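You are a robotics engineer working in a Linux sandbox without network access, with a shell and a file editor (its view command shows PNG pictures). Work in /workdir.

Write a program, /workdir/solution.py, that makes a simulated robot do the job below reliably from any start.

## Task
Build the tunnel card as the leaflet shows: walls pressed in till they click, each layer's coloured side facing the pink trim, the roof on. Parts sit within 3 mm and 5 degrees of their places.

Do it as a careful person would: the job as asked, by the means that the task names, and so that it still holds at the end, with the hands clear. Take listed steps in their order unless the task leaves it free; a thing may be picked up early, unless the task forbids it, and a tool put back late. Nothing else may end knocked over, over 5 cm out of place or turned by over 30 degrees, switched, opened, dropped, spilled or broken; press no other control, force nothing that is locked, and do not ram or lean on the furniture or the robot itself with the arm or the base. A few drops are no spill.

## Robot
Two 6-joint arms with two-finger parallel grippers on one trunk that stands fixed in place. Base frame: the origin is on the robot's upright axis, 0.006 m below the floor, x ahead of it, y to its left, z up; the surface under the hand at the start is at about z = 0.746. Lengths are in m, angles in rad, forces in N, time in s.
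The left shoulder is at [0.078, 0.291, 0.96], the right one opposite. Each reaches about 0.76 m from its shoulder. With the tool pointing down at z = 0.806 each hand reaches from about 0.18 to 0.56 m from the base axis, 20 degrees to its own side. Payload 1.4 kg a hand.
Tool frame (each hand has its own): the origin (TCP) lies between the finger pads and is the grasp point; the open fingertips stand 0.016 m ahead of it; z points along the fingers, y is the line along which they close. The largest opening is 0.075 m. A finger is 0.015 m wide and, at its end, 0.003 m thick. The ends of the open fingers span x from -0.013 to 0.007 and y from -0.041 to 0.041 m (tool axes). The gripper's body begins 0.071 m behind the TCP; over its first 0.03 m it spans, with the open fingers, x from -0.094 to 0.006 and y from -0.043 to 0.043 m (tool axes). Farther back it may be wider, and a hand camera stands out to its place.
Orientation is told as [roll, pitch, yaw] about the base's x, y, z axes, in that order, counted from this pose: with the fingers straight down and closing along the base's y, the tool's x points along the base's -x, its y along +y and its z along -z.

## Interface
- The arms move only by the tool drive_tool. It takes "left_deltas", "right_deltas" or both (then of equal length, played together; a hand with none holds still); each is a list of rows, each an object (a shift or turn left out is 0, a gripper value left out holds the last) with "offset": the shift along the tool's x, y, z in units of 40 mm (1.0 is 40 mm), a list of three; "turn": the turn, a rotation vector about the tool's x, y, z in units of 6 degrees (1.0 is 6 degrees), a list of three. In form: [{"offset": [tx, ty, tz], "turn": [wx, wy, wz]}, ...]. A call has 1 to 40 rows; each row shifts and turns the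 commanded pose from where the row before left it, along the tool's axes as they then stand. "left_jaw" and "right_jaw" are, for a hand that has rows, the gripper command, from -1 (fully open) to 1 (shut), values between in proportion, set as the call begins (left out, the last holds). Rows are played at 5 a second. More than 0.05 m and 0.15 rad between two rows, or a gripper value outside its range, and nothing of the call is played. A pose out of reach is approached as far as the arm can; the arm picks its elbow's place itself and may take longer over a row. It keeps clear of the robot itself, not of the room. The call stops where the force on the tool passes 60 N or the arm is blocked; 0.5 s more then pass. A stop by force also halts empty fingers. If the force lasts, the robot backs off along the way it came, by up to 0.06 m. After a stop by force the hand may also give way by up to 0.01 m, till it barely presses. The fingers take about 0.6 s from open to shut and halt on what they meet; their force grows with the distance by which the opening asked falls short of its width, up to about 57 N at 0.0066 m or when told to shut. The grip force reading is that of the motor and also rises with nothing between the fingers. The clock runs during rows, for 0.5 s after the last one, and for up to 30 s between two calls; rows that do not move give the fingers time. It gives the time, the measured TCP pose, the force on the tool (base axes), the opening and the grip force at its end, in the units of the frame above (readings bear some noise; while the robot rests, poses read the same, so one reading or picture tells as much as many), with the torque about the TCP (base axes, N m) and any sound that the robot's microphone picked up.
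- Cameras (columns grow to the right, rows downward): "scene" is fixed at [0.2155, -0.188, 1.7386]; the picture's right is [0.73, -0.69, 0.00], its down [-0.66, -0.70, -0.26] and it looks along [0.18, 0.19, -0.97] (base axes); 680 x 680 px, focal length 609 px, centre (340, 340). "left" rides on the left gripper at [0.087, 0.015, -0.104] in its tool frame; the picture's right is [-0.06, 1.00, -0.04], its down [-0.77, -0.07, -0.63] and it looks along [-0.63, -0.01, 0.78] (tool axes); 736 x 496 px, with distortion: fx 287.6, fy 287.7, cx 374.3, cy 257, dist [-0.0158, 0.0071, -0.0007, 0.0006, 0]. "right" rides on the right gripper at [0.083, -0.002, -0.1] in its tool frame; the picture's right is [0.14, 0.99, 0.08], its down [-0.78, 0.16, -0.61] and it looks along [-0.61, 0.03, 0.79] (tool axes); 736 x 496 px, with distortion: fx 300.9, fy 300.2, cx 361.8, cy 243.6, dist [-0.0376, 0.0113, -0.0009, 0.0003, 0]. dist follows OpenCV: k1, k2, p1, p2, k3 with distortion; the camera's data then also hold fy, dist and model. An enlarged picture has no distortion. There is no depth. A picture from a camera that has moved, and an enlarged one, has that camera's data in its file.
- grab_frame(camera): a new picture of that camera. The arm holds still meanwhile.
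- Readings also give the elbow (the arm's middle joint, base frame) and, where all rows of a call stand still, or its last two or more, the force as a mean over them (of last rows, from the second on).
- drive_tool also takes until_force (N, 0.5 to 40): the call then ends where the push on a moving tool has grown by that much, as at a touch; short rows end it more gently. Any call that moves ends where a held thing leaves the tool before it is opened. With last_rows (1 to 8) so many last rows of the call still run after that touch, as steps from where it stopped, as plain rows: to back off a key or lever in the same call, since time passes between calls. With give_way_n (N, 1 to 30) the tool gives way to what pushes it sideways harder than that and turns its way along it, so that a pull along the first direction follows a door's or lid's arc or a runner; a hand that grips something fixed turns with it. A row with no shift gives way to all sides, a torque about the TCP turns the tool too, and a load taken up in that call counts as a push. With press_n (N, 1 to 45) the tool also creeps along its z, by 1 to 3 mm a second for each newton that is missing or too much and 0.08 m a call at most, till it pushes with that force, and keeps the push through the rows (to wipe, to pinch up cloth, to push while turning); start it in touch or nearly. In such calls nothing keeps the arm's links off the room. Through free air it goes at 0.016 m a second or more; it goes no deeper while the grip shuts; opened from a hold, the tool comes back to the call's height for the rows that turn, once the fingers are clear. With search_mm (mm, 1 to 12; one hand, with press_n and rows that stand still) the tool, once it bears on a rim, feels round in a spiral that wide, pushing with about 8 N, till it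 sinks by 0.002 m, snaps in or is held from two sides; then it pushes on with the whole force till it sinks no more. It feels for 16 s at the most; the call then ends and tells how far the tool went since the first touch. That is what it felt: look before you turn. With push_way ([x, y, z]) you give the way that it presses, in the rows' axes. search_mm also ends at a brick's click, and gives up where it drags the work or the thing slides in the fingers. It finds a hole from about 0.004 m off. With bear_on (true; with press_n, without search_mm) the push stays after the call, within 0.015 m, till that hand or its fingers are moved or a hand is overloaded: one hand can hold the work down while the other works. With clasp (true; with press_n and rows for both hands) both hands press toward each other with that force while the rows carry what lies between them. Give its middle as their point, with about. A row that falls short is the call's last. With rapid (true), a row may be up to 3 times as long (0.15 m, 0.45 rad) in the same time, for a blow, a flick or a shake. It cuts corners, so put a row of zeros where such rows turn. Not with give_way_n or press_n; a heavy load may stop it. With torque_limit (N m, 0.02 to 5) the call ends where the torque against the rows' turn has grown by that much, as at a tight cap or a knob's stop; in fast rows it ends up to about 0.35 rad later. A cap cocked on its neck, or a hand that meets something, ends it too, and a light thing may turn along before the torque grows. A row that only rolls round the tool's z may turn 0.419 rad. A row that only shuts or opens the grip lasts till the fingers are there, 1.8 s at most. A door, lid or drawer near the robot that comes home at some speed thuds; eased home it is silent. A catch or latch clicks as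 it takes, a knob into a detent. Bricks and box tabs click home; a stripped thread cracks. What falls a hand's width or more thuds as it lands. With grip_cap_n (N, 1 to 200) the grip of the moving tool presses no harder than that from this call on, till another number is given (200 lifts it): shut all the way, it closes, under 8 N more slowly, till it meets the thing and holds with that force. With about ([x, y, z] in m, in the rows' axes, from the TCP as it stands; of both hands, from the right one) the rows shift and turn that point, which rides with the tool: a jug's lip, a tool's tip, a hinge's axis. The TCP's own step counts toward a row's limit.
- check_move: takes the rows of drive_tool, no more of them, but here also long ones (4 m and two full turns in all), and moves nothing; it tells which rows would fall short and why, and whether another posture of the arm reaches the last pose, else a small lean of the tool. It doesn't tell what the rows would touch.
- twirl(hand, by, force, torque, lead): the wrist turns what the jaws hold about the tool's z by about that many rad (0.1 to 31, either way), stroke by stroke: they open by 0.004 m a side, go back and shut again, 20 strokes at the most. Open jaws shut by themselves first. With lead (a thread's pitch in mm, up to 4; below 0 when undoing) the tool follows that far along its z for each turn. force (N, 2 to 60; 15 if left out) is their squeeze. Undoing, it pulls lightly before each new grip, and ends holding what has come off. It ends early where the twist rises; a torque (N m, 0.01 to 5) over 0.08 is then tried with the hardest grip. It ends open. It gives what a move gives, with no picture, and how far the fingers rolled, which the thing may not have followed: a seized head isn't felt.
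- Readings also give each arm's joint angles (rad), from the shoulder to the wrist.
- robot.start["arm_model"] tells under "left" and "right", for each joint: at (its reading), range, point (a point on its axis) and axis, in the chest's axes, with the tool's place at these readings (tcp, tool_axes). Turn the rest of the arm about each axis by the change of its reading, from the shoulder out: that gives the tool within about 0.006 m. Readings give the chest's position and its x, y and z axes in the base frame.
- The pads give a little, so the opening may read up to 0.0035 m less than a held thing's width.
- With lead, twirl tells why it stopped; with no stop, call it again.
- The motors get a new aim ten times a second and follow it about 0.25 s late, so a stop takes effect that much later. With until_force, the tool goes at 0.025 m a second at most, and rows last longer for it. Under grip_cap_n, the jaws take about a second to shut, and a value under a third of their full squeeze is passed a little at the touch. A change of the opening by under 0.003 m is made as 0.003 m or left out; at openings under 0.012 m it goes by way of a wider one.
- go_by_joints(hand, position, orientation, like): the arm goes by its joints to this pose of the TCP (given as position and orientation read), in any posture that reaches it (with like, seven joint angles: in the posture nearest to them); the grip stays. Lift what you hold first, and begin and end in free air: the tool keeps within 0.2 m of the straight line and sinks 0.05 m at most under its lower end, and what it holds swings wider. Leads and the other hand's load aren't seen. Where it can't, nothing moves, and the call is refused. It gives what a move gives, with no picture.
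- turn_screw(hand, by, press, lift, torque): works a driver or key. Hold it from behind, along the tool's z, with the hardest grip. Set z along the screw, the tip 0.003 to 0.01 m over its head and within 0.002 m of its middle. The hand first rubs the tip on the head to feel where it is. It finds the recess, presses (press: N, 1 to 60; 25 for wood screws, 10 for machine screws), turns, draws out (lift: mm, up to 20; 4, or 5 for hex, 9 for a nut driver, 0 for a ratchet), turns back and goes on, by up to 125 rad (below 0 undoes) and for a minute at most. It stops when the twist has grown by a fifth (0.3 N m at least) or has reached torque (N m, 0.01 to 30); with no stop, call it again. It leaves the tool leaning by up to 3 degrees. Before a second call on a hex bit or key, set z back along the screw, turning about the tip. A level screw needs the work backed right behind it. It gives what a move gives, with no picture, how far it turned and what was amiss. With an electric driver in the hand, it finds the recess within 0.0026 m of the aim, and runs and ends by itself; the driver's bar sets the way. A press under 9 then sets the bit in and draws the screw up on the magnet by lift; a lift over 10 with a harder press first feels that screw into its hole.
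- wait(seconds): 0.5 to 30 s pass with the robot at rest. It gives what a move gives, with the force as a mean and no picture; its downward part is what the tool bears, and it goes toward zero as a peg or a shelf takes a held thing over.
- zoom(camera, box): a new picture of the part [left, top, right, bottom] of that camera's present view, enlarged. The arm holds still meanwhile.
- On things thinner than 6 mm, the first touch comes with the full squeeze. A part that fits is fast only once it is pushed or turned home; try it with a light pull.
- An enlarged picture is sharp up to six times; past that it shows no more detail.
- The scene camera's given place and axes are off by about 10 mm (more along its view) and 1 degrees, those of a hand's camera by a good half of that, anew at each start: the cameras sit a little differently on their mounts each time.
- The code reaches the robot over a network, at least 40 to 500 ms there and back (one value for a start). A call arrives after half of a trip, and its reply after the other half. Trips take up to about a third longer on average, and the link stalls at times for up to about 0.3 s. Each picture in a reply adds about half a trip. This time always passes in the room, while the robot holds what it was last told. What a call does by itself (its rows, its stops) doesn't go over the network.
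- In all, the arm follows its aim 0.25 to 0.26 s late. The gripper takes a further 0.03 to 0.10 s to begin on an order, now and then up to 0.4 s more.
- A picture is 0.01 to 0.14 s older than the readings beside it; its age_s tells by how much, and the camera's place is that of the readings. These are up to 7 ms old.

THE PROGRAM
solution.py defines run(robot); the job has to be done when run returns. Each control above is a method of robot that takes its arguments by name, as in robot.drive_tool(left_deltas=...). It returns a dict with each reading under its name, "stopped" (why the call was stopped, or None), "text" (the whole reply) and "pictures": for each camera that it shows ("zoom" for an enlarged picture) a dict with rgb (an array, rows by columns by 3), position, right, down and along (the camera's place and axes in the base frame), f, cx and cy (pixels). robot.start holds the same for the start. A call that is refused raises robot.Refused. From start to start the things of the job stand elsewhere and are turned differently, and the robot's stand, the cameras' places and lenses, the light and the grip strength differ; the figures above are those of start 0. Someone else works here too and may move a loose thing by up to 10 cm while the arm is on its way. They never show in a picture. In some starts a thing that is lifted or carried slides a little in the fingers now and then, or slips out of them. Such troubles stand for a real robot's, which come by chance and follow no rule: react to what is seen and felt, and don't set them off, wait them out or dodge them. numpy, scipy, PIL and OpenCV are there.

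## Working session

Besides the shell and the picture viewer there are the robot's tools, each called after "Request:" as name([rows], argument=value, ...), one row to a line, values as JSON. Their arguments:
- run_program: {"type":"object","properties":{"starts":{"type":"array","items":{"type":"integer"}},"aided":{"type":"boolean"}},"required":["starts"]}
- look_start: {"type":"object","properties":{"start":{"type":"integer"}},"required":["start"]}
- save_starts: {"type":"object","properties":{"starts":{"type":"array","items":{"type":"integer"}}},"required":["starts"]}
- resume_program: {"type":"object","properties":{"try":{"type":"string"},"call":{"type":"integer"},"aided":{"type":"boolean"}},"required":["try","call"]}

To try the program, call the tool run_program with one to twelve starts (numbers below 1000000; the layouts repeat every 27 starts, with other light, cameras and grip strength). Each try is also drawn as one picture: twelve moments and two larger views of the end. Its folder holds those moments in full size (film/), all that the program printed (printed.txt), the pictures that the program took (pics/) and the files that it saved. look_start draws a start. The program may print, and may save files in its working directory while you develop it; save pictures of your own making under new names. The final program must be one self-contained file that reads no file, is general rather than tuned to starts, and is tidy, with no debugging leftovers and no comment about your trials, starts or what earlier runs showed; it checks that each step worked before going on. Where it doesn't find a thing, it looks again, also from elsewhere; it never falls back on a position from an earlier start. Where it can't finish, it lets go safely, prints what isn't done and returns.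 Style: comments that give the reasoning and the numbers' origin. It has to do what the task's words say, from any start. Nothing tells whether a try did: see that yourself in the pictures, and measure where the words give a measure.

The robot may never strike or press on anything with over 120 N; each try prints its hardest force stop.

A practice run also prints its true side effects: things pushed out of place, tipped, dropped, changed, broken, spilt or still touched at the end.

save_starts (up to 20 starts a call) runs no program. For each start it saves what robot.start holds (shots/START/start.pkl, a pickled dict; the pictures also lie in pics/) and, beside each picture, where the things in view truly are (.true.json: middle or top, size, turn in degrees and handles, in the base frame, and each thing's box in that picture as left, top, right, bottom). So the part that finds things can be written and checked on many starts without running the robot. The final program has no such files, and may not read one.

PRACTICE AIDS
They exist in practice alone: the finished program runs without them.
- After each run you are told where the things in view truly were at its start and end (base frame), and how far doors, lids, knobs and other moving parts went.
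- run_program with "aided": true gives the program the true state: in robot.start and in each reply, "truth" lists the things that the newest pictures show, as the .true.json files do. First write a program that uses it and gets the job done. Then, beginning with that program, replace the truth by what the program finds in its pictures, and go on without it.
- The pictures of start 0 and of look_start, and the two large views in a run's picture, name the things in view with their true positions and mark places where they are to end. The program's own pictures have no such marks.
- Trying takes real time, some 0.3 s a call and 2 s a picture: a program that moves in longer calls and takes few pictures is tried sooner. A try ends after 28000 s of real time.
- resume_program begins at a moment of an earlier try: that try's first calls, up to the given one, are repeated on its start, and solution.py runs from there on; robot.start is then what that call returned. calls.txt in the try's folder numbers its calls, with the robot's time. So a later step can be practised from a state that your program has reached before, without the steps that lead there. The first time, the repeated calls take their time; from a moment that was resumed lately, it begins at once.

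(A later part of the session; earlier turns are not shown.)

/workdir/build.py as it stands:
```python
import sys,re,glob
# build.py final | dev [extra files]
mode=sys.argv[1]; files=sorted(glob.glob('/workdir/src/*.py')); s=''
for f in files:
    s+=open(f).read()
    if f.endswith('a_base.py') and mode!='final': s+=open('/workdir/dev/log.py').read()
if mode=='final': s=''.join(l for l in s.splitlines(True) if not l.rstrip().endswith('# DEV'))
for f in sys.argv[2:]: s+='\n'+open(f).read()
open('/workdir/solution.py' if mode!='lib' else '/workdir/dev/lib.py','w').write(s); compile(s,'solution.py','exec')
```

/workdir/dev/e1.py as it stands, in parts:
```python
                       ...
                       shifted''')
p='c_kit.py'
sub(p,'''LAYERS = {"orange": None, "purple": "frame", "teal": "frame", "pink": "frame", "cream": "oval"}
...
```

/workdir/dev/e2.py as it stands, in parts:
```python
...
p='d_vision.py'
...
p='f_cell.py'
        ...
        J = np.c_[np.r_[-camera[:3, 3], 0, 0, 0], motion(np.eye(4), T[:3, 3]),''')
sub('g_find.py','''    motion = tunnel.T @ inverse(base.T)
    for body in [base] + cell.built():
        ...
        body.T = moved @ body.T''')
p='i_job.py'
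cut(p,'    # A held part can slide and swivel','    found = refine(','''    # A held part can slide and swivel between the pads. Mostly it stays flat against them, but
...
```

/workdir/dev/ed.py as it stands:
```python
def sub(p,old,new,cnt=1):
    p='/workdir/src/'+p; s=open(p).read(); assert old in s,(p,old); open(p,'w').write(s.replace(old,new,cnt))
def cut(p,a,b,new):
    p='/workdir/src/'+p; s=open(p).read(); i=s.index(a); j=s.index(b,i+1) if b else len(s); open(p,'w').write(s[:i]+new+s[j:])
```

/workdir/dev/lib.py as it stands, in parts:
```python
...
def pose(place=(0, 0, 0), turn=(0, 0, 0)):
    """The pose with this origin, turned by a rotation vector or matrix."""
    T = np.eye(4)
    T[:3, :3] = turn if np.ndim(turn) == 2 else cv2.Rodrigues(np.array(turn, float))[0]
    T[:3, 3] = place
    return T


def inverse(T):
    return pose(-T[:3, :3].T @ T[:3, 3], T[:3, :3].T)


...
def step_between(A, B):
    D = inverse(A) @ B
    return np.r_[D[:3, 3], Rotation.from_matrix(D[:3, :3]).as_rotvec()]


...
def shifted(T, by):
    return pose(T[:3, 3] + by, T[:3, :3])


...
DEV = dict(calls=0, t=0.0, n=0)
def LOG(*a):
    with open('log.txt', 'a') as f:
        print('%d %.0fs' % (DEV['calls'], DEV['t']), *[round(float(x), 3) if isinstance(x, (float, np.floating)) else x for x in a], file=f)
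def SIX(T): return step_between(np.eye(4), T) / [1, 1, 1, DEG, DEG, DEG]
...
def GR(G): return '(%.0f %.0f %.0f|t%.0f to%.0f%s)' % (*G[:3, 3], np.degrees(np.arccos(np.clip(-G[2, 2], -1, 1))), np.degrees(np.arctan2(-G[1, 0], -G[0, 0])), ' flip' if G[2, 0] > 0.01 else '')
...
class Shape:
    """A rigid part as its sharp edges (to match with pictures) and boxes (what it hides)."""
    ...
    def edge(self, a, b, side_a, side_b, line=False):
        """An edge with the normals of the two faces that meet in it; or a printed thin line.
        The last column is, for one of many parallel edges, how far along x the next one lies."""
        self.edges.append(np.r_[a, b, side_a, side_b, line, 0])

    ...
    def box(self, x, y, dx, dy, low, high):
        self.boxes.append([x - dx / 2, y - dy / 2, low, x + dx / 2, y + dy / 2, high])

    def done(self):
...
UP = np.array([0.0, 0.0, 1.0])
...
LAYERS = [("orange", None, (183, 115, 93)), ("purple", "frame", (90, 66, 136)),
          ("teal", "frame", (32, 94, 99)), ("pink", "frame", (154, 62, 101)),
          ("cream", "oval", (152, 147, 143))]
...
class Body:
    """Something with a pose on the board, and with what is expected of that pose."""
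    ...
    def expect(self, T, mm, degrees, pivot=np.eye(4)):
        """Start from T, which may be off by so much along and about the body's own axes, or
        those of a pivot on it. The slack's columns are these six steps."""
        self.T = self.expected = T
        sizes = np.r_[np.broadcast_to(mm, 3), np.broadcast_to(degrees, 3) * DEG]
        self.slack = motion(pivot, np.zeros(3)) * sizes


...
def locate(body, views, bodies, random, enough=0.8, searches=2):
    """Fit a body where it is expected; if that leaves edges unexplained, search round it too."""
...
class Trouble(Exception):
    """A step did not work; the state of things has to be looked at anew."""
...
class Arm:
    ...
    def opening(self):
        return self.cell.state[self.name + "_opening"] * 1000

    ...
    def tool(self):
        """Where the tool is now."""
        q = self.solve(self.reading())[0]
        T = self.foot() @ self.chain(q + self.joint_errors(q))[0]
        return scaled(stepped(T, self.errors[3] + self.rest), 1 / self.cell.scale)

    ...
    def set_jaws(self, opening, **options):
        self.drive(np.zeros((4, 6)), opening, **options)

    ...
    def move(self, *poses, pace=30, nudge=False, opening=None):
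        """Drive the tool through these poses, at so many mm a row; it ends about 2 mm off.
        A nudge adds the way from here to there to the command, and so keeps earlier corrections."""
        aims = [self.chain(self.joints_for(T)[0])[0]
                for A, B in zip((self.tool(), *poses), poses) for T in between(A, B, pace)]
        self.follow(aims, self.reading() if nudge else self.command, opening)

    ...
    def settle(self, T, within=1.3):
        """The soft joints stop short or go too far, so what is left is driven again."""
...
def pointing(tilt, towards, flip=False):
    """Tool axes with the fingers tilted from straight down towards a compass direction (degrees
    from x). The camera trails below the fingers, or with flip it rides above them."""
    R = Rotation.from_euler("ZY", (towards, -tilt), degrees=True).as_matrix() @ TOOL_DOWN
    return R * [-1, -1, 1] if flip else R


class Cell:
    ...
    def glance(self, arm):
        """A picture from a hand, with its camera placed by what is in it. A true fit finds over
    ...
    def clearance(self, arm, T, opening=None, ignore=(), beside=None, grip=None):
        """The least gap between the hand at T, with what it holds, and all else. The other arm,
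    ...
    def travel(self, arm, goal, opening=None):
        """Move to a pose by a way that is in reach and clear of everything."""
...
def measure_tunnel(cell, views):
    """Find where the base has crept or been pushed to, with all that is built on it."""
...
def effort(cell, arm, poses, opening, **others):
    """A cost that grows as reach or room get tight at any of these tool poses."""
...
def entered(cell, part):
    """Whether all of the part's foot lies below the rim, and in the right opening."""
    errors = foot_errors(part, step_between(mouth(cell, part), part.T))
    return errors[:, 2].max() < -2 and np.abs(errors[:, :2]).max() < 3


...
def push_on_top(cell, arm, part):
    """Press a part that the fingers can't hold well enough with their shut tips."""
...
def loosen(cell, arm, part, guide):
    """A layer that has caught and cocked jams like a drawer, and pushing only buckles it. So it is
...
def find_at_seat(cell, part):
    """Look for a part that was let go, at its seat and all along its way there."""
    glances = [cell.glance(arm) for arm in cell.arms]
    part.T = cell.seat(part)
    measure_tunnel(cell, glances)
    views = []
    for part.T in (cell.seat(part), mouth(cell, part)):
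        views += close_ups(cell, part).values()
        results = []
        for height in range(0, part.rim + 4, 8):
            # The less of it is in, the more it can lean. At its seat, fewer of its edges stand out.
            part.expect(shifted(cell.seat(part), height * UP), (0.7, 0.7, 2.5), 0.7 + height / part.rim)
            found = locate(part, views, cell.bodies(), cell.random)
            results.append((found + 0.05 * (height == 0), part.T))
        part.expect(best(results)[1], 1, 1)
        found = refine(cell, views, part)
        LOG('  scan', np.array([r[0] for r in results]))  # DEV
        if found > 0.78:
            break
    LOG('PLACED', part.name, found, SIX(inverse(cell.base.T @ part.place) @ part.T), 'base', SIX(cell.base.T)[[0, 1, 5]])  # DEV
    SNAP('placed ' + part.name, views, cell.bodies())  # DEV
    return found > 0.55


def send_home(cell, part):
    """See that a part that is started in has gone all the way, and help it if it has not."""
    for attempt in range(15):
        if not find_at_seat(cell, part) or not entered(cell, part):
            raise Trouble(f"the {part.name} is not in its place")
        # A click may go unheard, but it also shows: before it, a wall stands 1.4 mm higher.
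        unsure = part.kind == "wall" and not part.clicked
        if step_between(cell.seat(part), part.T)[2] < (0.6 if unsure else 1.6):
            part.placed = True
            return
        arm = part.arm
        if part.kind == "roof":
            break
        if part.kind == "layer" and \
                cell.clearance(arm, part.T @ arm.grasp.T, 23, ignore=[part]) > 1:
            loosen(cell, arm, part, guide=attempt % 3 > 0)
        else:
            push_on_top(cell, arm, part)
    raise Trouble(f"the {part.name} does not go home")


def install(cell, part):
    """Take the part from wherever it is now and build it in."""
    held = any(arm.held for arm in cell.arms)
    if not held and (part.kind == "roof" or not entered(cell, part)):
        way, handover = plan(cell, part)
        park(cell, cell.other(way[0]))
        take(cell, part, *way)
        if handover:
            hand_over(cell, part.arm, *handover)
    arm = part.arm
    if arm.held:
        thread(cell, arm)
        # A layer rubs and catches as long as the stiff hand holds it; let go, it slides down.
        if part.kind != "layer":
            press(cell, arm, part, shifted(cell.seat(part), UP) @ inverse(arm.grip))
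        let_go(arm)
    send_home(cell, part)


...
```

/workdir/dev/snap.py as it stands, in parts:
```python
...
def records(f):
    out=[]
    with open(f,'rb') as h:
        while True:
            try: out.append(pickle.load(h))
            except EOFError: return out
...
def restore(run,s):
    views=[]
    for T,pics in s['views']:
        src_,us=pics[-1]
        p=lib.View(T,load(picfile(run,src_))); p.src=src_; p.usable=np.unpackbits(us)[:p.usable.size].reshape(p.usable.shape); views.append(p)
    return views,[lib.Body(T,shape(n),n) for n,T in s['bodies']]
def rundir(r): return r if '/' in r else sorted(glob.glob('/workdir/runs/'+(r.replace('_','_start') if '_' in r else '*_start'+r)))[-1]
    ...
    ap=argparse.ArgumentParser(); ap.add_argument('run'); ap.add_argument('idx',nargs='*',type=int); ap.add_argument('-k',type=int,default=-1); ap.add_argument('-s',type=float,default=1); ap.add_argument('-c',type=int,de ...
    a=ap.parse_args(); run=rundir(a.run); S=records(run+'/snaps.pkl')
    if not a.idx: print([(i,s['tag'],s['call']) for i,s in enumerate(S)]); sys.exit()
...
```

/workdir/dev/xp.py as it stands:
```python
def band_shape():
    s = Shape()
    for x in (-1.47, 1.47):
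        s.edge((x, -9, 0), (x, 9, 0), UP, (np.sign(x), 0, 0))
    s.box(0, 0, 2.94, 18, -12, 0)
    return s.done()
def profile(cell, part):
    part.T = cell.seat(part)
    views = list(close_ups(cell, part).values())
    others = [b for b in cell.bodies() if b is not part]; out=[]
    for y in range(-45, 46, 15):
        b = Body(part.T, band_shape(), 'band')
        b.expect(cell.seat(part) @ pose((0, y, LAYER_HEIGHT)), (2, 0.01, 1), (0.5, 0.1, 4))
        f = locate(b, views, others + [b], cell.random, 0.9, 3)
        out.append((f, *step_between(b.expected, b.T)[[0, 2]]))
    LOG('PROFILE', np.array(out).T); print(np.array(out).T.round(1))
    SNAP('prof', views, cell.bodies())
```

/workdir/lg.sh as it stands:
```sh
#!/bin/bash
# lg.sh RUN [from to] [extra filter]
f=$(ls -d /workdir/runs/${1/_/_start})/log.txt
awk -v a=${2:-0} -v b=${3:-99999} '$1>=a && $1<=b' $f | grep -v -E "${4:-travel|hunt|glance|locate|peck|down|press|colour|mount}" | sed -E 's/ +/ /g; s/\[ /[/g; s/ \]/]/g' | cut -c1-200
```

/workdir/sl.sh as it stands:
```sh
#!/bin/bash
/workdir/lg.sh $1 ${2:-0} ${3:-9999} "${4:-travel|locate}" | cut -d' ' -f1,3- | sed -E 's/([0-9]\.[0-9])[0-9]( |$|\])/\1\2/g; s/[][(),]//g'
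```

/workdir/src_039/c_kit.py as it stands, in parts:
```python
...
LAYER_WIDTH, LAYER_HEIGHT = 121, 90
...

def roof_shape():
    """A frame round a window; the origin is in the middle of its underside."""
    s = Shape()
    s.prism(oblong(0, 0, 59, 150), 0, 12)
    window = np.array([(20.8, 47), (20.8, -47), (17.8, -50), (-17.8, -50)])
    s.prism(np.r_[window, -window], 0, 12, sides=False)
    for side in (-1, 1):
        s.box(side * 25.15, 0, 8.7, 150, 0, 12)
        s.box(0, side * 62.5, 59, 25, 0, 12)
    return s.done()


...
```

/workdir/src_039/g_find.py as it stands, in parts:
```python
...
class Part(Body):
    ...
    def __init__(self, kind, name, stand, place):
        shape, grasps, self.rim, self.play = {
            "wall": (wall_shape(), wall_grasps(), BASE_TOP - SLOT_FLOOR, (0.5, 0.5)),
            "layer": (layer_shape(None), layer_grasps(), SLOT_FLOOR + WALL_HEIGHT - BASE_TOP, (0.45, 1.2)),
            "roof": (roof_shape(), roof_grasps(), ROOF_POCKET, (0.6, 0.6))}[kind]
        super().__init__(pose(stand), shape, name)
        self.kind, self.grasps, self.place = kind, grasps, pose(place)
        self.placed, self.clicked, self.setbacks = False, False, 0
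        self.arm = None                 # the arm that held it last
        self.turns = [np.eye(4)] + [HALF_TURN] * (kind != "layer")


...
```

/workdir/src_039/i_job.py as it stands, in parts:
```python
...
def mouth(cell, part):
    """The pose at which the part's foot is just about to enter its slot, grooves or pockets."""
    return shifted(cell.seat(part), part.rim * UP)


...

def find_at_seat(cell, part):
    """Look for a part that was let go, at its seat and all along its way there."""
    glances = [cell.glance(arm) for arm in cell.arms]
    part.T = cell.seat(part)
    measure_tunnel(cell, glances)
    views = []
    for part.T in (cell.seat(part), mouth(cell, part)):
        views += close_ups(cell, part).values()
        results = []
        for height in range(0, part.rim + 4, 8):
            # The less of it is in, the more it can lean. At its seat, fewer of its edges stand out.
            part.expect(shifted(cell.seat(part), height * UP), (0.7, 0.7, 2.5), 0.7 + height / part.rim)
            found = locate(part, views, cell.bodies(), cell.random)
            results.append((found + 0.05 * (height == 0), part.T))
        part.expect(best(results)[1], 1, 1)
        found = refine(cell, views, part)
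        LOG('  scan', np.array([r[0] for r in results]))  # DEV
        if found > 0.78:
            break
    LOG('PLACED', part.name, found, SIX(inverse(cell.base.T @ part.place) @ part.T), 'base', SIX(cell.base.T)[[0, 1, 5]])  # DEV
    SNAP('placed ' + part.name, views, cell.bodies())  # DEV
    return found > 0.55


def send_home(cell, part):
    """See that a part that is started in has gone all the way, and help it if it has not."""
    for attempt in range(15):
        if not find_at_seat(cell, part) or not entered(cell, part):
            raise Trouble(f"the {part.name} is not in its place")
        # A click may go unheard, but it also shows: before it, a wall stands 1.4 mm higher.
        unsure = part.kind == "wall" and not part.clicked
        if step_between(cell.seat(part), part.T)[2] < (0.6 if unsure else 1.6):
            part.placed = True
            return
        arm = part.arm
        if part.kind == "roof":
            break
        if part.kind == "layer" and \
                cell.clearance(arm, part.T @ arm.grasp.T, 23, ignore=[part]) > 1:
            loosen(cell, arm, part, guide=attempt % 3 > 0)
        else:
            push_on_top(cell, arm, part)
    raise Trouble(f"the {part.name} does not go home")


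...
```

```bash
cd /workdir; ./sl.sh 044_26 | grep -E "PASS|PLACED|watch" | sed -E 's/watch teal layer ([0-9.]+) .* base/   w \1 base/' | cut -c1-140 | paste -sd' ' | sed -E 's/[0-9]+ +w /\nw /g'
```

```text
w 0.764 base -0.3 -0.7 0.2 210 PASS -0.7 ok 88:-0.71.5 85:-0.51.0 83:-1.31.2 82:-0.81.2 80:-0.91.3 76:-0.61.5 73:-0.41.1 68:-0.40.0 65:-0.10.1 
w 0.797 base -0.3 -1.2 0.1 216 PASS -0.7 caught 89 x3.0 89:-0.70.3 88:-1.20.9 
w 0.731 base -0.5 -0.4 0.4 230 PASS -0.7 ok 88:1.20.8 88:0.61.2 83:-0.70.2 79:-0.50.1 77:0.1-0.2 75:-0.7-0.2 72:-1.8-0.2 70:-1.30.1 68:-0.8-0.3 63:-0.6-0.7 
w 0.7 base -0.6 -0.6 0.4 237 PASS -0.7 caught 85 x3.9 85:-0.90.6 85:-0.40.0 84:-1.20.9 
w 0.744 base -0.7 2.1 0.7 250 PASS -0.7 caught 72 x2.8 85:-1.9-0.1 84:-1.40.7 82:-0.90.8 79:-1.60.9 76:-0.80.9 71:-0.80.5 71:-0.80.9 70:-0.81.6 70:-1.32.4 
w 0.763 base -0.3 3.0 0.9 262 PASS -0.7 ok 82:1.10.5 80:0.90.3 78:0.10.2 75:-0.60.3 73:-0.3-0.1 69:-1.0-0.3 68:-0.50.0 65:-1.3-0.2 
w 0.756 base -0.2 1.8 0.8 276 PASS -0.7 ok 84:-0.9-0.2 84:-1.2-0.1 82:-1.00.7 80:-1.10.8 76:-0.8-0.3 73:-1.20.1 70:-1.20.4 70:-0.80.2 66:0.01.4 65:-0.40.9 
w 0.896 base -0.2 1.5 0.7 282 PASS -0.7 caught 86 x2.6 86:-0.4-0.0 86:-0.10.1 
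w 0.687 base -0.4 1.5 0.7 295 PASS 0 ok 85:0.90.6 85:0.71.0 82:-0.90.7 79:-0.30.5 77:-1.01.3 74:-0.50.6 73:-0.30.4 68:-0.10.9 64:-0.50.0 
w 0.889 base 0.0 1.1 0.5 309 PASS 0 ok 87:0.1-0.4 86:0.50.6 84:0.00.5 80:-0.3-0.3 79:-0.00.4 75:1.0-0.1 74:0.60.2 71:0.90.5 68:0.40.6 66:0.51.1 
w 0.737 base 0.4 1.8 0.4 323 PASS 0 ok 86:-0.70.1 84:-1.1-0.3 82:-1.3-0.4 80:-0.50.2 78:0.3-0.1 76:0.10.5 73:0.10.9 71:0.20.1 69:-0.60.1 65:0.4-0.1 
w 0.889 base 0.4 1.9 0.4 330 PASS 0 caught 84 x3.3 84:-0.8-0.6 84:-1.0-0.1 83:-1.00.2 
w 0.689 base -0.2 5.6 0.8 337 PASS 0 caught 84 x2.9 83:1.00.5 83:-0.10.4 82:-0.41.7 
w 0.736 base -1.3 8.5 2.0 350 PASS 0 ok 84:1.90.8 82:1.51.1 79:-0.31.0 77:-0.51.3 74:-0.00.6 71:-0.70.7 68:-0.40.2 66:-0.20.4 63:0.70.7 
w 0.793 base -1.4 6.3 2.1 365 PASS 0 ok 87:0.9-0.2 85:0.1-0.5 82:0.20.4 80:-0.00.4 78:0.3-0.2 76:0.1-0.3 71:-0.8-0.5 70:-0.5-0.3 68:-0.5-0.3 66:-0.5-0.5 63:-1.9-0.2 
w 0.778 base -1.3 5.8 2.1 378 PASS 0 ok 87:-0.4-0.2 85:0.6-0.0 82:-0.20.1 80:0.30.3 76:0.6-0.3 74:-0.5-0.2 73:-0.20.3 70:-0.10.2 64:0.5-0.9 
w 0.639 base 8.0 6.5 1.0 393 PASS -0.7 ok 90:-0.2-0.2 87:-0.4-0.2 85:-0.20.7 82:-0.60.1 76:-0.5-0.9 76:-1.4-0.2 73:-0.4-0.3 71:-0.3-0.7 67:-1.0-1.3 67:-1.4-0.4 65:-1 
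w 0.725 base 8.1 6.1 0.9 398 PASS -0.7 caught 88 x2.8 87:0.51.0 
w 0.766 base 7.7 6.4 1.2 412 PASS -0.7 ok 84:0.2-0.1 80:0.0-1.0 79:-0.7-1.1 77:-0.6-0.4 74:-1.5-1.0 72:-1.1-0.3 70:-0.6-0.2 68:-0.6-0.6 67:-0.7-0.6 64:-1.7-0.5 
w 0.788 base 7.6 6.0 1.2 418 PASS 0.7 caught 84 x3.2 85:0.2-0.2 83:0.40.1 
w 0.687 base 6.9 7.8 1.9 431 PASS 0.7 ok 83:1.7-0.6 82:2.00.3 79:1.90.3 77:1.20.6 75:1.11.0 72:2.30.0 70:0.50.8 67:0.60.8 66:0.91.1 
w 0.789 base 6.1 6.9 2.4 445 PASS 0.7 caught 67 x4.4 86:-1.0-0.2 82:-0.6-0.0 79:0.30.0 77:0.70.3 75:0.6-0.7 72:0.7-0.4 72:0.60.0 69:0.50.4 67:0.40.2 66:0.21.0 
w 0.777 base 6.6 7.9 2.0 454 PASS 0.7 caught 78 x3.6 86:1.7-0.5 84:1.4-0.6 81:1.00.1 81:1.00.5 78:1.10.5 
w 0.886 base 5.5 9.6 3. 466 PASS 0.7 ok 83:1.10.2 82:0.70.6 79:0.70.0 75:0.7-1.4 74:0.4-0.1 71:0.3-0.1 66:0.5-1.7 66:-0.0-1.1 472 PLACED teal layer 0.926 0.6 0.3 0.1 -0.3 -0.3 -0. base 5.6 9.3 3.0
```

```bash
cd /workdir/dev; export OMP_NUM_THREADS=1; cat > t7.py <<'E'
from snap import *
from lib import *
import lib
lib.LOG=lambda *a:0
exec(open('xp.py').read().split('def profile')[0])
rnd=np.random.default_rng(0)
for r in sys.argv[2:]:
    run=rundir(r); S=records(run+'/snaps.pkl'); name=sys.argv[1]
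    for i,s in enumerate(S):
        if s['tag']=='placed %s layer'%name:
            B=dict(s['bodies']); h=(inverse(B['base'])@B[name+' layer'])[2,3]-12
            if h>6: continue
            views,bodies=restore(run,s); part=[b for b in bodies if name in b.name][0]; others=[b for b in bodies if b is not part]
            seat=B['base']@pose((10+9.8*(2-[l[0] for l in LAYERS].index(name)),0,12)); out=[]
            for y in range(-45,46,15):
                b=Body(part.T,band_shape(),'band'); b.expect(seat@pose((1,y,90)),(1.5,.01,.2),(.1,.1,4))
                f=locate(b,views,others+[b],rnd,.9,3); out.append('%.1f%s'%(step_between(seat,b.T)[0],'?'*int(f<.6)))
            print(r,i,'fit %.1f'%step_between(seat,part.T)[0],*out); break
E
python3 t7.py teal 039_22 039_23 039_25 039_26 039_37 039_39 039_40 039_41 039_42 039_46 031_22; python3 t7.py pink 039_39 031_22
```

```text
039_22 33 fit -0.8 0.7 0.9 1.1 1.2 1.2 1.0 0.8
039_23 33 fit 3.3 1.3? 2.3? 3.1 3.3 3.5 2.6 1.1
039_25 32 fit 0.8 -0.4 -0.4 -0.4 -0.4 -0.4 -0.4 -0.4
039_26 31 fit 2.7 1.2 2.0 2.6 2.7 3.4 2.7 1.4
039_37 30 fit 1.4 0.7 1.0 1.2 1.3 1.4 1.1 0.5
039_39 31 fit 1.3 0.2 0.5 0.7 0.7 0.9 0.8 0.3
039_40 30 fit 0.7 -0.3 -0.3 -0.3 -0.3 -0.3 -0.3 -0.3
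039_41 32 fit 2.1 0.9 1.5 2.0 2.1 2.3 1.9 0.9
039_42 31 fit 1.5 0.6 1.1 1.6 1.8 2.1 1.9 1.2
039_46 32 fit 0.6 0.0 0.1 -0.1 -0.2 -0.1 0.0 -0.1
031_22 33 fit 1.7 1.8 2.1 2.4 2.6 2.8 2.2 1.0
039_39 36 fit -1.3 -0.4 -0.4 -0.4 -0.4 -0.4 -0.4 -0.4
031_22 72 fit -1.3 0.1? 0.0 0.1 0.1 0.1 0.1 0.1
```

```bash
cd /workdir/dev; export OMP_NUM_THREADS=1; cat > t7.py <<'E'
from snap import *
from lib import *
import lib
lib.LOG=lambda *a:0
def band_shape():
    s = Shape()
    for x in (-1.47, 1.47):
        s.edge((x, -12, 0), (x, 12, 0), UP, (np.sign(x), 0, 0))
    s.box(0, 0, 2.94, 24, -12, 0)
    return s.done()
rnd=np.random.default_rng(0)
for r in sys.argv[1:]:
    run=rundir(r); S=records(run+'/snaps.pkl'); line=[]
    for i,s in enumerate(S):
        if s['tag'].startswith('placed') and 'layer' in s['tag']:
            name=s['tag'].split()[1]
            B=dict(s['bodies']); h=(inverse(B['base'])@B[name+' layer'])[2,3]-12
            if h>8: continue
            views,bodies=restore(run,s); part=[b for b in bodies if name in b.name][0]; others=[b for b in bodies if b is not part]
            seat=B['base']@pose((10+9.8*(2-[l[0] for l in LAYERS].index(name)),0,12))
            def piece(y,z,mm):
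                b=Body(part.T,band_shape(),'band'); b.expect(seat@pose((0,y,90+z)),mm,(.1,.1,3))
                return locate(b,views,others+[b],rnd,.8,3), *step_between(b.expected,b.T)[[0,2]]
            e=[piece(y,0,(.5,.01,2)) for y in (-48,48)]; z=(e[0][2]+e[1][2])/2
            m=piece(0,z,(1.5,.01,.2))
            line.append('%s%d[%.1f %.1f %.1f] z%.1f %.1f b%.1f'%(name[0],i,e[0][0],e[1][0],m[0],e[0][2],e[1][2],m[1]))
    print(r,*line)
E
(python3 t7.py 039_22 039_23 039_25 039_26 039_37 > /tmp/a.txt &  python3 t7.py 039_39 039_40 039_41 039_42 039_46 031_22 > /tmp/b.txt; wait); cat /tmp/a.txt /tmp/b.txt
```

```text
039_22 o22[0.8 0.9 0.8] z-0.1 -0.0 b0.5 p27[0.7 0.8 0.7] z0.9 -0.1 b0.5 t33[0.9 0.9 0.9] z0.4 0.1 b1.2 p40[0.8 0.8 0.9] z-0.1 -0.1 b0.7 c46[0.6 0.9 0.7] z0.5 -0.1 b0.6
039_23 o21[0.9 0.7 0.9] z0.3 0.4 b0.3 p26[0.8 0.7 0.9] z0.2 0.1 b-0.3 t33[0.9 0.9 0.9] z1.0 0.0 b3.2 t34[0.9 0.9 0.9] z1.8 0.7 b2.5 t35[0.9 0.9 0.9] z1.8 0.7 b2.5 t36[0.9 0.9 0.9] z1.0 -0.1 b4.1 t37[0.9 0.9 0.9] z1.9 0.9 b3.1 t38[0.9 0.9 0.9] z2.0 0.9 b3.1 t39[0.9 0.9 0.9] z2.0 0.8 b3.1 t40[0.9 0.9 0.9] z2.0 0.8 b3.1
039_25 o22[0.8 0.8 0.9] z0.2 0.3 b-0.1 p27[0.8 0.8 0.9] z-0.0 0.2 b-0.6 t32[0.8 0.8 0.9] z0.2 0.0 b-0.4 p37[0.9 0.8 0.9] z0.2 0.0 b-0.3 c44[0.8 0.9 0.8] z0.0 0.1 b0.3
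039_26 o21[0.9 0.7 0.7] z-0.2 -0.2 b-0.0 p26[0.9 0.7 0.9] z0.3 0.5 b0.5 t31[0.8 0.8 0.7] z-1.1 0.6 b2.6 t32[0.9 0.9 0.9] z2.0 0.9 b1.8 t33[0.9 0.9 0.9] z2.0 0.9 b1.8 t34[0.9 0.9 0.9] z1.2 0.2 b1.9 p39[0.7 0.9 0.9] z-0.0 -0.1 b0.1 c44[0.9 0.6 0.9] z0.1 0.6 b0.5
039_37 o20[0.9 0.8 0.9] z0.2 0.2 b0.0 p25[0.9 0.7 0.9] z-0.3 -0.5 b-0.2 t30[0.9 0.8 0.9] z0.3 0.2 b1.2 p35[0.8 0.8 0.8] z0.1 0.2 b0.0 c40[0.8 0.8 0.9] z0.1 0.1 b0.6
039_39 o20[0.7 0.8 0.9] z0.3 0.3 b0.2 p25[0.7 0.8 0.9] z-0.1 0.0 b-0.0 t31[0.9 0.9 0.9] z0.4 0.2 b0.7 p36[0.9 0.8 0.9] z0.1 0.1 b-0.4 c41[0.9 0.6 0.9] z0.1 0.2 b0.2
039_40 o20[0.9 0.8 0.8] z0.2 3.8 b0.2 p25[0.7 0.9 0.9] z0.2 0.4 b-0.0 t30[0.8 0.8 0.9] z0.3 0.2 b-0.3 p37[0.9 0.8 0.9] z0.2 0.2 b0.3 c43[0.8 0.8 0.8] z0.3 0.1 b-0.3
039_41 o21[0.8 0.9 0.9] z0.4 0.4 b0.2 p26[0.7 0.7 0.7] z-0.1 -0.3 b-0.2 t32[0.9 0.9 0.9] z0.7 0.2 b2.1 t33[0.8 0.9 0.9] z1.4 0.7 b1.4 t34[0.9 0.9 0.9] z1.4 0.7 b1.4 t35[0.9 0.8 0.9] z0.4 0.2 b1.9 t36[0.9 0.9 0.9] z1.3 0.4 b1.3 t37[0.9 0.9 0.9] z1.3 0.4 b1.3 t38[0.9 0.8 0.9] z0.9 0.3 b2.5 t39[0.9 0.9 0.9] z1.8 0.6 b1.8 t40[0.9 0.9 0.9] z1.8 0.6 b1.8 t41[0.9 0.8 0.9] z1.0 0.3 b2.5 t42[0.9 0.9 0.9] z1.9 0.6 b1.8 t43[0.9 0.9 0.9] z1.9 0.6 b1.8 t44[0.9 0.8 0.9] z0.3 0.6 b3.3 t45[0.9 0.8 0.9] z0.5 0.2 b2.4
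039_42 o20[0.5 0.9 0.8] z0.0 0.2 b-0.2 p26[0.8 0.6 0.9] z0.2 0.6 b0.7 t31[0.9 0.9 0.9] z0.8 0.1 b1.8 p36[0.9 0.8 0.9] z-0.0 0.0 b0.5 c41[0.9 0.7 0.9] z0.0 0.3 b0.4
039_46 o20[0.9 0.8 0.8] z0.3 0.3 b-0.5 p25[0.8 0.7 0.9] z0.3 0.1 b-0.4 t32[0.9 0.8 0.8] z0.3 0.2 b-0.2 p37[0.9 0.8 0.8] z0.1 0.2 b0.7 c44[0.8 0.8 0.9] z0.2 0.1 b0.7
031_22 o20[0.8 0.9 0.9] z0.0 0.1 b-0.4 p28[0.9 0.8 0.9] z0.3 0.2 b0.2 t33[0.8 0.9 0.9] z1.0 0.1 b2.6 p72[0.5 0.8 0.9] z-0.0 -0.0 b0.1
```

```bash
cd /workdir/dev; export OMP_NUM_THREADS=1; cat > e.py <<'E'
from ed import *
sub('c_kit.py','def roof_shape():','''def top_shape():
    """The middle of a layer's top edge, which is where the origin is."""
    s = Shape()
    for side in (-1, 1):
        s.edge((1.47 * side, -16, 0), (1.47 * side, 16, 0), UP, (side, 0, 0))
    s.box(0, 0, 2.94, 32, -12, 0)
    return s.done()


def roof_shape():''')
sub('g_find.py','''        self.arm = None   ''','''        self.bow = 0                    # how far a seated layer's middle bulges along x
        self.arm = None   ''')
sub('i_job.py','def find_at_seat(cell, part):','''def straighten(cell, arm, part):
    """A layer may end bowed towards the one behind. A fingertip goes in between them near the
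    wall, where there is room, and strokes to the middle; there the fingers pinch it flat."""
    def stroke(tilt):
        tip = pose(turn=pointing(tilt, -90 * arm.side)) @ pose(-17 * UP)
        return [cell.seat(part) @ shifted(tip, (-0.5, y * arm.side, LAYER_HEIGHT + z))
                for y, z in ((-43, 25), (-43, 6), (-43, -3), (0, -3), (0, 25), (0, 80))]

    layers = [layer for layer in cell.parts if layer.kind == "layer"]
    above, near, start, end, *away = stroke(min(range(0, 61, 10), key=lambda tilt: (
        effort(cell, arm, stroke(tilt)[:-1], 9, ignore=layers) + tilt / 10)))
    cell.travel(arm, above, 9)
    arm.move(near, pace=6)
    cell.glance(arm)
    arm.settle(near, 0.8)
    arm.move(start, pace=3, nudge=True)
    LOG('STROKE', GR(start), SIX(inverse(cell.seat(part)) @ arm.tool() @ pose(17 * UP))[:3], cell.state[arm.name + '_force'])  # DEV
    # A tip that has landed on an edge would drag the tunnel along.
    if (arm.tool() - start)[2, 3] < 1.8:
        arm.move(end, pace=4, nudge=True)
        arm.settle(end, 0.8)
        arm.set_jaws(0)
        LOG('PINCH', arm.opening(), SIX(inverse(cell.seat(part)) @ arm.tool() @ pose(17 * UP))[:3], cell.state[arm.name + '_force'])  # DEV
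        arm.set_jaws(8)
    arm.move(away[0] if (arm.tool() - start)[2, 3] < 1.8 else above, pace=5)
    cell.travel(arm, mouth(cell, part) @ arm.grasp.T)


def find_top(cell, part, views):
    """Measure the height and bow of a layer that is at or near its seat, by its top edge."""
    top = Body(part.T, top_shape(), "top")
    top.expect(shifted(cell.seat(part), LAYER_HEIGHT * UP), (1.5, 0.01, 1.5), (0.1, 0.1, 3))
    others = [body for body in cell.bodies() if body is not part]
    found = locate(top, views, others + [top], cell.random, 0.8, 3)
    part.bow, _, height = step_between(top.expected, top.T)[:3]
    part.T = shifted(cell.seat(part), height * UP)
    return found


def find_at_seat(cell, part):''')
sub('i_job.py','''        if found > 0.78:
            break
''','''        if found > 0.78:
            break
    if part.kind == "layer" and found > 0.45 and step_between(cell.seat(part), part.T)[2] < 5:
        found = find_top(cell, part, views)
        LOG('BOW', part.name, part.bow)  # DEV
''')
sub('i_job.py','''        if step_between(cell.seat(part), part.T)[2] < (0.6 if unsure else 1.6):
            part.placed = True
            return
        arm = part.arm
        if part.kind == "roof":
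            break
        if part.kind == "layer" and \\''','''        arm = part.arm
        if step_between(cell.seat(part), part.T)[2] < (0.6 if unsure else 1.6):
            # Half the 3 mm that are allowed is aimed at, and less is settled for as tries go by.
            part.placed = abs(part.bow) < 1.5 + 0.15 * attempt
            if part.placed:
                return
            straighten(cell, arm, part)
        elif part.kind == "roof":
            break
        elif part.kind == "layer" and \\''')
E
python3 e.py; cat > x1.py <<'E'
def trial(cell):
    part = next(p for p in cell.parts if not p.placed)
    send_home(cell, part); print(part.bow)
E
python3 resume.py 039_26 199 x1.py
```

```text
(no output)
```

Request:
resume_program(try="runs/039_start26", call=199, aided=true)

```text
start 26: the program ran to its end; ended at 371 s after 38 calls; force stops 0; side effects: none; picture: runs/045_start26/film.png
truly, at the start (base frame, m): orange sky layer middle [0.446, -0.106, 0.796], turned -84.0 degrees; purple hill layer middle [0.564, 0.268, 0.789], turned -84.0 degrees; teal tree layer middle [0.4, 0.249, 0.792], turned -84.0 degrees; pink tulip layer middle [0.525, -0.097, 0.795], turned -84.0 degrees; cream window layer middle [0.481, 0.258, 0.797], turned -84.0 degrees; tunnel card roof middle [0.622, -0.123, 0.767], turned 65.0 degrees; white grooved wall middle [0.485, 0.377, 0.804], turned 96.0 degrees; white grooved wall middle [0.496, -0.219, 0.804], turned 96.0 degrees; tunnel card base middle [0.502, 0.08, 0.76], turned -84.0 degrees; blue project board middle [0.5, 0.08, 0.759], turned -84.0 degrees
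truly, at the end (base frame, m): orange sky layer middle [0.527, 0.082, 0.808], turned -83.0 degrees; purple hill layer middle [0.518, 0.081, 0.801], turned -83.0 degrees; teal tree layer middle [0.509, 0.08, 0.803], turned -83.0 degrees; pink tulip layer middle [0.525, -0.097, 0.795], turned -84.0 degrees; cream window layer middle [0.479, 0.258, 0.797], turned -84.0 degrees; tunnel card roof middle [0.622, -0.123, 0.767], turned 65.0 degrees; white grooved wall middle [0.502, 0.139, 0.807], turned 97.0 degrees; white grooved wall middle [0.516, 0.021, 0.807], turned 97.0 degrees; tunnel card base middle [0.501, 0.079, 0.76], turned -83.0 degrees; blue project board middle [0.5, 0.08, 0.759], turned -84.0 degrees; tunnel card leaflet middle [0.768, 0.18, 0.879], turned -84.0 degrees
0.5567827010742104
```

```bash
cd /workdir; ./sl.sh 045_26 0 999 "locate|scan"
```

```text
200 glance left 0.8 -0.0 0.0 0.3 -0.0 -0.1 0. 0.944
201 glance right 0.889 0.1 -0.5 0.1 -0.0 -0.0 -0.0 0.944
205 BOW teal layer 2.696
205 PLACED teal layer 0.955 0.0 0.3 2.8 0. 0. -0.0 base -0.4 -0.8 0.1
205 travel left 24 0 9.5 -0.6 134.6
208 press 3 4.641 -1.9 0.5 1.3
209 press 6 10.812 -1.0 0.4 1.0
210 PRESSED teal layer 6 10.812 0
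212 glance left 0.886 -0.1 -0.5 0.1 -0.0 0.1 -0.0 0.944
213 glance right 0.9 -0.0 -0.4 0.2 -0.0 0.0 -0.0 0.944
217 BOW teal layer 3.279
217 PLACED teal layer 0.944 0.0 0.3 0.7 -0. 0. -0.0 base -0.4 -0.8 0.1
217 travel left 24 0 9.0 -35.1 141.5
220 glance left 0.911 0.1 1.1 -0.0 0.0 -0.1 0.1 0.944
225 STROKE 9 -35 114|t30 to-90 -1.2 -42.2 87.7 8.2 -2.4 -0.1
228 PINCH 2.0 -0.3 -1.1 88.4 0.8 0.0 0.2
230 travel left 24 0 9.5 -0.5 189.8
232 glance left 0.867 0.3 -0.7 -1.4 -0.0 0.1 -0.0 0.944
233 glance right 0.898 -0.3 -0.2 -0.0 -0.0 0.0 -0. 0.944
237 BOW teal layer 0.557
237 PLACED teal layer 0.814 0.1 0.3 -1.1 0. 0. 0.0 base -0.6 -0.8 0.3
```

```bash
cd /workdir/dev; export OMP_NUM_THREADS=1; cat > e.py <<'E'
from ed import *
cut('i_job.py','def find_top(','def find_at_seat','''def find_bow(cell, part, views):
    """Measure how a layer at its seat is bowed, in pictures from the hand that stands over it."""
    top = Body(part.T, top_shape(), "top")
    top.expect(shifted(cell.seat(part), LAYER_HEIGHT * UP), (1.5, 0.01, 0.2), (0.1, 0.1, 3))
    others = [body for body in cell.bodies() if body is not part]
    found = locate(top, views, others + [top], cell.random, 0.8, 3)
    part.bow = step_between(top.expected, top.T)[0]
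    part.T = shifted(cell.seat(part), step_between(cell.seat(part), part.T)[2] * UP)
    return found


''')
sub('i_job.py','found = find_top(cell, part, views)','found = max(found, find_bow(cell, part, views[cell.arms.index(part.arm)::2]))')
cut('i_job.py','def send_home(','def install','''def send_home(cell, part):
    """See that a part that is started in has gone all the way, and help it if it has not."""
    for attempt in range(15):
        if not find_at_seat(cell, part) or not entered(cell, part):
            raise Trouble(f"the {part.name} is not in its place")
        arm, height = part.arm, step_between(cell.seat(part), part.T)[2]
        # Half the 3 mm that are allowed is aimed at, and a little more is settled for later.
        leeway = min(1.5 + 0.15 * attempt, 2.5)
        if abs(part.bow) > leeway:
            straighten(cell, arm, part)
        # A click may go unheard, but it also shows: before it, a wall stands 1.4 mm higher.
        elif height < (0.6 if part.kind == "wall" and not part.clicked else leeway):
            part.placed = True
            return
        elif part.kind == "roof":
            break
        elif part.kind == "layer" and \\
                cell.clearance(arm, part.T @ arm.grasp.T, 23, ignore=[part]) > 1:
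            loosen(cell, arm, part, guide=attempt % 3 > 0)
        else:
            push_on_top(cell, arm, part)
    raise Trouble(f"the {part.name} does not go home")


''')
sub('i_job.py','''    part.T = cell.seat(part)
    measure_tunnel(cell, glances)''','''    part.T, part.bow = cell.seat(part), 0
    measure_tunnel(cell, glances)''')
E
python3 e.py; cat > t7.py <<'E'
from snap import *
from lib import *
import lib
lib.LOG=lambda *a:0
rnd=np.random.default_rng(0)
for r in sys.argv[1:]:
    run=rundir(r); S=records(run+'/snaps.pkl'); line=[]
    for i,s in enumerate(S):
        if s['tag'].startswith('placed') and 'layer' in s['tag']:
            name=s['tag'].split()[1]
            B=dict(s['bodies']); h=(inverse(B['base'])@B[name+' layer'])[2,3]-12
            if h>8: continue
            views,bodies=restore(run,s); part=[b for b in bodies if name in b.name][0]; others=[b for b in bodies if b is not part]
            views=[v for v in views if abs(v.T[0,3])<60]
            if not views: continue
            seat=B['base']@pose((10+9.8*(2-[l[0] for l in LAYERS].index(name)),0,12))
            b=Body(part.T,top_shape(),'band'); b.expect(seat@pose((0,0,90)),(1.5,.01,.2),(.1,.1,3))
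            f=locate(b,views,others+[b],rnd,.8,3)
            line.append('%s%d[%.2f]%.1f'%(name[0],i,f,step_between(b.expected,b.T)[0]))
    print(r,*line)
E
python3 ../build.py lib; (python3 t7.py 039_22 039_23 039_25 039_26 039_37 > /tmp/a.txt &  sleep 2; python3 t7.py 039_39 039_40 039_41 039_42 039_46 031_22 > /tmp/b.txt; wait); cat /tmp/a.txt /tmp/b.txt
```

```text
039_22 o22[0.86]0.5 p27[0.00]0.0 t33[0.91]1.1 p40[0.89]0.7 c46[0.64]0.6
039_23 o21[0.92]0.3 p26[0.91]-0.3 t33[0.92]3.3 t36[0.91]4.1
039_25 o22[0.88]-0.1 p27[0.81]-0.6 t32[0.89]-0.4 p37[0.92]-0.3 c44[0.81]0.3
039_26 o21[0.00]0.0 p26[0.90]0.4 t31[0.93]2.6 t34[0.91]1.8 p39[0.86]0.2 c44[0.90]0.5
039_37 o20[0.86]0.0 p25[0.85]-0.2 t30[0.84]1.2 p35[0.81]0.0 c40[0.81]0.6
039_39 o20[0.89]0.2 p25[0.83]-0.0 t31[0.91]0.7 p36[0.88]-0.5 c41[0.92]0.2
039_40 o20[0.84]0.1 p25[0.90]-0.0 t30[0.86]-0.3 p37[0.84]0.3 c43[0.86]-0.3
039_41 o21[0.86]0.2 p26[0.00]0.0 t32[0.91]2.1 t35[0.83]1.9 t38[0.83]2.6 t41[0.83]2.5 t44[0.81]0.4 t45[0.80]2.4
039_42 o20[0.86]-0.2 p26[0.85]0.7 t31[0.92]1.8 p36[0.86]0.5 c41[0.90]0.4
039_46 o20[0.86]-0.5 p25[0.90]-0.4 t32[0.80]-0.2 p37[0.84]0.7 c44[0.88]0.7
031_22 o20[0.86]-0.4 p28[0.88]0.2 t33[0.94]2.6 p72[0.89]0.1
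```

```bash
cd /workdir/dev; export OMP_NUM_THREADS=1; ../sl.sh 039_22 | grep "plan pur"; ../sl.sh 039_26 | grep "plan ora"; ../sl.sh 039_41 | grep "plan pur"; python3 snap.py 039_22 27 -c 2 -s 0.8
```

```text
173 plan purple layer 6.548 right 0 -15 81|t62 to90 skew 0. 0. 0.
111 plan orange layer 4.875 left 0 0 81|t54 to-90 skew 0. 0. 0.
155 plan purple layer 13.517 left 0 0 81|t70 to-90 skew -0. -2.3 0.9
```

View /workdir/m.png

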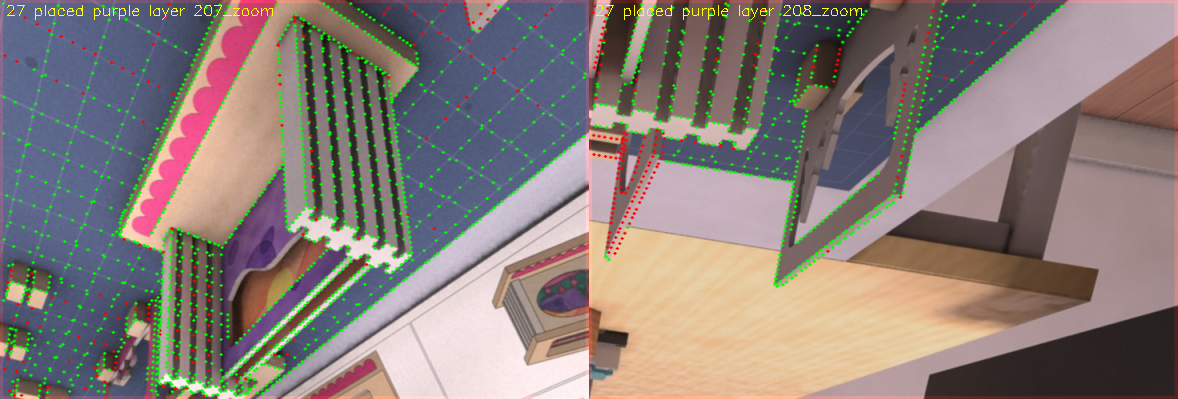

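```bash
cd /workdir/dev; export OMP_NUM_THREADS=1; cat > e.py <<'E'
from ed import *
sub('i_job.py','views[cell.arms.index(part.arm)::2]','views')
sub('i_job.py','Measure how a layer at its seat is bowed, in pictures from the hand that stands over it.','Measure how far a layer at its seat is bowed; a flat layer is then a poor likeness of it.')
sub('i_job.py','others + [top], cell.random, 0.8, 3)','others + [top], cell.random, 0.88, 3)')
sub('i_job.py','(0, -3), (0, 25), (0, 80))]','(0, -3), (0, 30))]')
sub('i_job.py','end, *away =','end, away =')
sub('i_job.py','stroke(tilt)[:-1]','stroke(tilt)')
cut('i_job.py','    if (arm.tool() - start)[2, 3] < 1.8:','def find_bow','''    if (arm.tool() - start)[2, 3] > 1.8:
        return arm.move(above, away, pace=8)
    arm.move(end, pace=4, nudge=True)
    arm.settle(end, 0.8)
    arm.set_jaws(0)
    LOG('PINCH', arm.opening(), SIX(inverse(cell.seat(part)) @ arm.tool() @ pose(17 * UP))[:3], cell.state[arm.name + '_force'])  # DEV
    arm.set_jaws(8)
    arm.move(away, pace=5)


''')
E
python3 e.py; sed -i '/abs(v.T\[0,3\])<60/d; s/rnd,.8,3/rnd,.88,3/' t7.py; python3 ../build.py lib; (python3 t7.py 039_22 039_23 039_26 > /tmp/a.txt &  sleep 2; python3 t7.py 039_40 039_41 039_42 > /tmp/b.txt; wait); cat /tmp/a.txt /tmp/b.txt; cat fake.py; ls *.py | tr '\n' ' '; cat t2.py | head -50
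```

```text
039_22 o22[0.86]0.5 p27[0.78]0.8 t33[0.95]1.2 p40[0.92]0.7 c46[0.69]0.6
039_23 o21[0.94]0.3 p26[0.93]-0.3 t33[0.93]3.3 t34[0.94]3.7 t35[0.94]3.7 t36[0.90]4.2 t37[0.94]4.5 t38[0.94]4.5 t39[0.94]4.5 t40[0.94]4.5
039_26 o21[0.78]-0.3 p26[0.93]0.5 t31[0.93]2.7 t32[0.94]3.3 t33[0.94]3.3 t34[0.92]1.9 p39[0.91]0.2 c44[0.93]0.5
039_40 o20[0.90]0.1 p25[0.93]-0.0 t30[0.91]-0.3 p37[0.89]0.4 c43[0.91]-0.3
039_41 o21[0.91]0.2 p26[0.78]-0.3 t32[0.95]2.1 t33[0.94]2.5 t34[0.94]2.5 t35[0.92]1.9 t36[0.94]2.2 t37[0.94]2.2 t38[0.92]2.6 t39[0.94]3.0 t40[0.94]3.0 t41[0.92]2.5 t42[0.94]3.1 t43[0.94]3.1 t44[0.92]3.4 t45[0.92]2.4
039_42 o20[0.80]-0.2 p26[0.83]0.7 t31[0.95]1.9 p36[0.91]0.5 c41[0.93]0.4
# offline planning test with a kinematic robot and perfect knowledge
import sys; sys.path.insert(0,'/workdir/dev')
from snap import *
from lib import *
import truth
class Fake:
    class Refused(Exception): pass
    def __init__(s,st):
        s.start=st; s.st={k:v for k,v in st.items() if k!='pictures'}; s.n=0; s.rows=0
    def drive_tool(s,**k):
        s.n+=1
        for h in ('left','right'):
            if h+'_deltas' not in k: continue
            T=pose(np.array(s.st[h+'_position'])*1000,Rotation.from_euler('xyz',s.st[h+'_orientation']).as_matrix()@TOOL_DOWN)
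            for r in k[h+'_deltas']:
                o,w=np.array(r.get('offset',(0,0,0)))*40,np.array(r.get('turn',(0,0,0)))*6*DEG; s.rows+=1
                assert np.linalg.norm(o)<50 and np.linalg.norm(w)<.15,(o,w)
                T=stepped(T,np.r_[o,w])
            s.st[h+'_position']=T[:3,3]/1000; s.st[h+'_orientation']=Rotation.from_matrix(T[:3,:3]@TOOL_DOWN).as_euler('xyz')
            if h+'_jaw' in k: s.st[h+'_opening']=(1-k[h+'_jaw'])*.0375 or s.width/1000
        return dict(s.st,stopped=None,text='heard: snap')
def make(n,dx=0,dy=0):
    st=truth.start(n); T=truth.things(n); c,yaw,sc=truth.board(T); rb=Fake(st); cell=Cell(rb); cell.scale=sc; cell.stand=inverse(pose(c*1000+(dx,dy,0),UP*yaw))
    cell.glance=lambda a,**k:type("V",(),dict(sure=True)); cell.calibrate_mount=lambda a:True
    def hunt(part,*a):
        for t in T:
            p=carry(inverse(pose(c*1000,UP*yaw)),np.array(t['centre'])*1000)/sc
            if part.kind in t['name'] and 'tunnel' in t['name']+'tunnel'*('grooved' in t['name']) and p[1]*part.T[1,3]>0:
                part.T=pose((p[0],p[1],part.T[2,3]),UP*((t['yaw']*DEG-yaw+np.pi)%np.pi-np.pi/2))
        return 1
    lib.hunt=hunt; return rb,cell
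import collections
lib.still_there=lambda *a:True; lib.watch=lambda *a:1; lib.face_colour=lambda c,l,v:np.array(lib.LAYERS[[2,4,1,0,3][lib.LAYER_STANDS.index(tuple(l.T[:2,3]))]][2]); lib.close_ups=lambda *a:0; lib.find_at_seat=lambda c,p:(setattr(p,"T",c.seat(p)),1)[1]; lib.measure_tunnel=lambda *a:collections.defaultdict(lambda:1); lib.SNAP=lambda *a:None
_take=lib.take
def take(cell,part,arm,grasp,*a): cell.robot.width=grasp.width*cell.scale; return _take(cell,part,arm,grasp,*a)
lib.take=take
_ho=lib.hand_over
def ho(cell,giver,place,grasp): cell.robot.width=grasp.width*cell.scale; return _ho(cell,giver,place,grasp)
lib.hand_over=ho
if __name__=='__main__':
    for n in map(int,sys.argv[1:]):
        out=[]
        def LOG(*a):
            if a[0]=='TROUBLE': out.append(str(a)); raise ValueError
            if a[0]=='plan': out.append('%s %.0f %s%s%s%s'%(a[1][:3],a[2],a[3][0],a[4],' SK%.0f'%a[6][2] if abs(a[6]).max()>.5 else '',' H'+a[8] if len(a)>7 else ''))
        lib.LOG=LOG; rb,cell=make(n); t=time.time()
        try: lib.build(cell)
        except Exception as e: out.append('FAIL '+repr(e)+' @'+' '.join(f.name for f in traceback.extract_tb(e.__traceback__)))
        print(n,'%.0fs'%(time.time()-t),rb.n,'; '.join(out).replace('to-90','L').replace('to90','R').replace(' to0','').replace(' to-0','').replace('(0 ','(').replace(' 81|',' ').replace(' 0 86|',' '),flush=True)
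aik.py common.py crop.py dims.py downs.py e.py e1.py e2.py ed.py exp_head.py fake.py fin.py help.py kin.py lag.py lib.py log.py pics.py pk.py plot.py replay.py resume.py snap.py st.py stiff.py stiff2.py sum.py t1.py t2.py t3.py t4.py t5.py t6.py t7.py tr.py truth.py x1.py x2.py x3.py xh.py xp.py from fake import *
G=[Grasp(pose((0,y*side,81),pointing(tilt,-90*side)),3,abs(tilt)/20+(y/35)**2+(tilt<0)+(y*tilt<0)) for side in (1,-1) for tilt in range(-50,75,8) for y in range(-45,46,15)]
for n in range(27):
    rb,cell=make(n); lib.look_from=lambda *a:None; lib.LOG=lambda *a:None; lib.survey(cell); S=cell.stand
    for k,s in ((3,1),(7,-1)):
        for w in cell.parts[:k]: w.T=cell.seat(w); w.placed=True
        part=cell.parts[k]; out=[]
        for pull in (0,25,38):
            P=pose((0,-150*s,0)); cell.stand=inverse(P@pose(turn=UP*s*pull/465)@inverse(P))@S; R=[]
            for arm,g,turn in product(cell.arms,G if k==3 else [g for g in part.grasps if g.width>30],part.turns):
                T=part.T@turn@g.T; X=[T,shifted(T,24*UP),approach(T)]; c=effort(cell,arm,X,gape(g))
                if c<99: R.append((c+effort_to_put(cell,arm,part,g),arm.name[0],lib.GR(g.T),min(arm.joints_for(x)[1] for x in X)))
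            b=min(R,default=(99,'-','',0)); out.append('%.1f %s%s r%.0f'%b)
            if b[0]<7: break
        if len(out)>1: print(n,part.name[:3],*out,sep=' | ')
```

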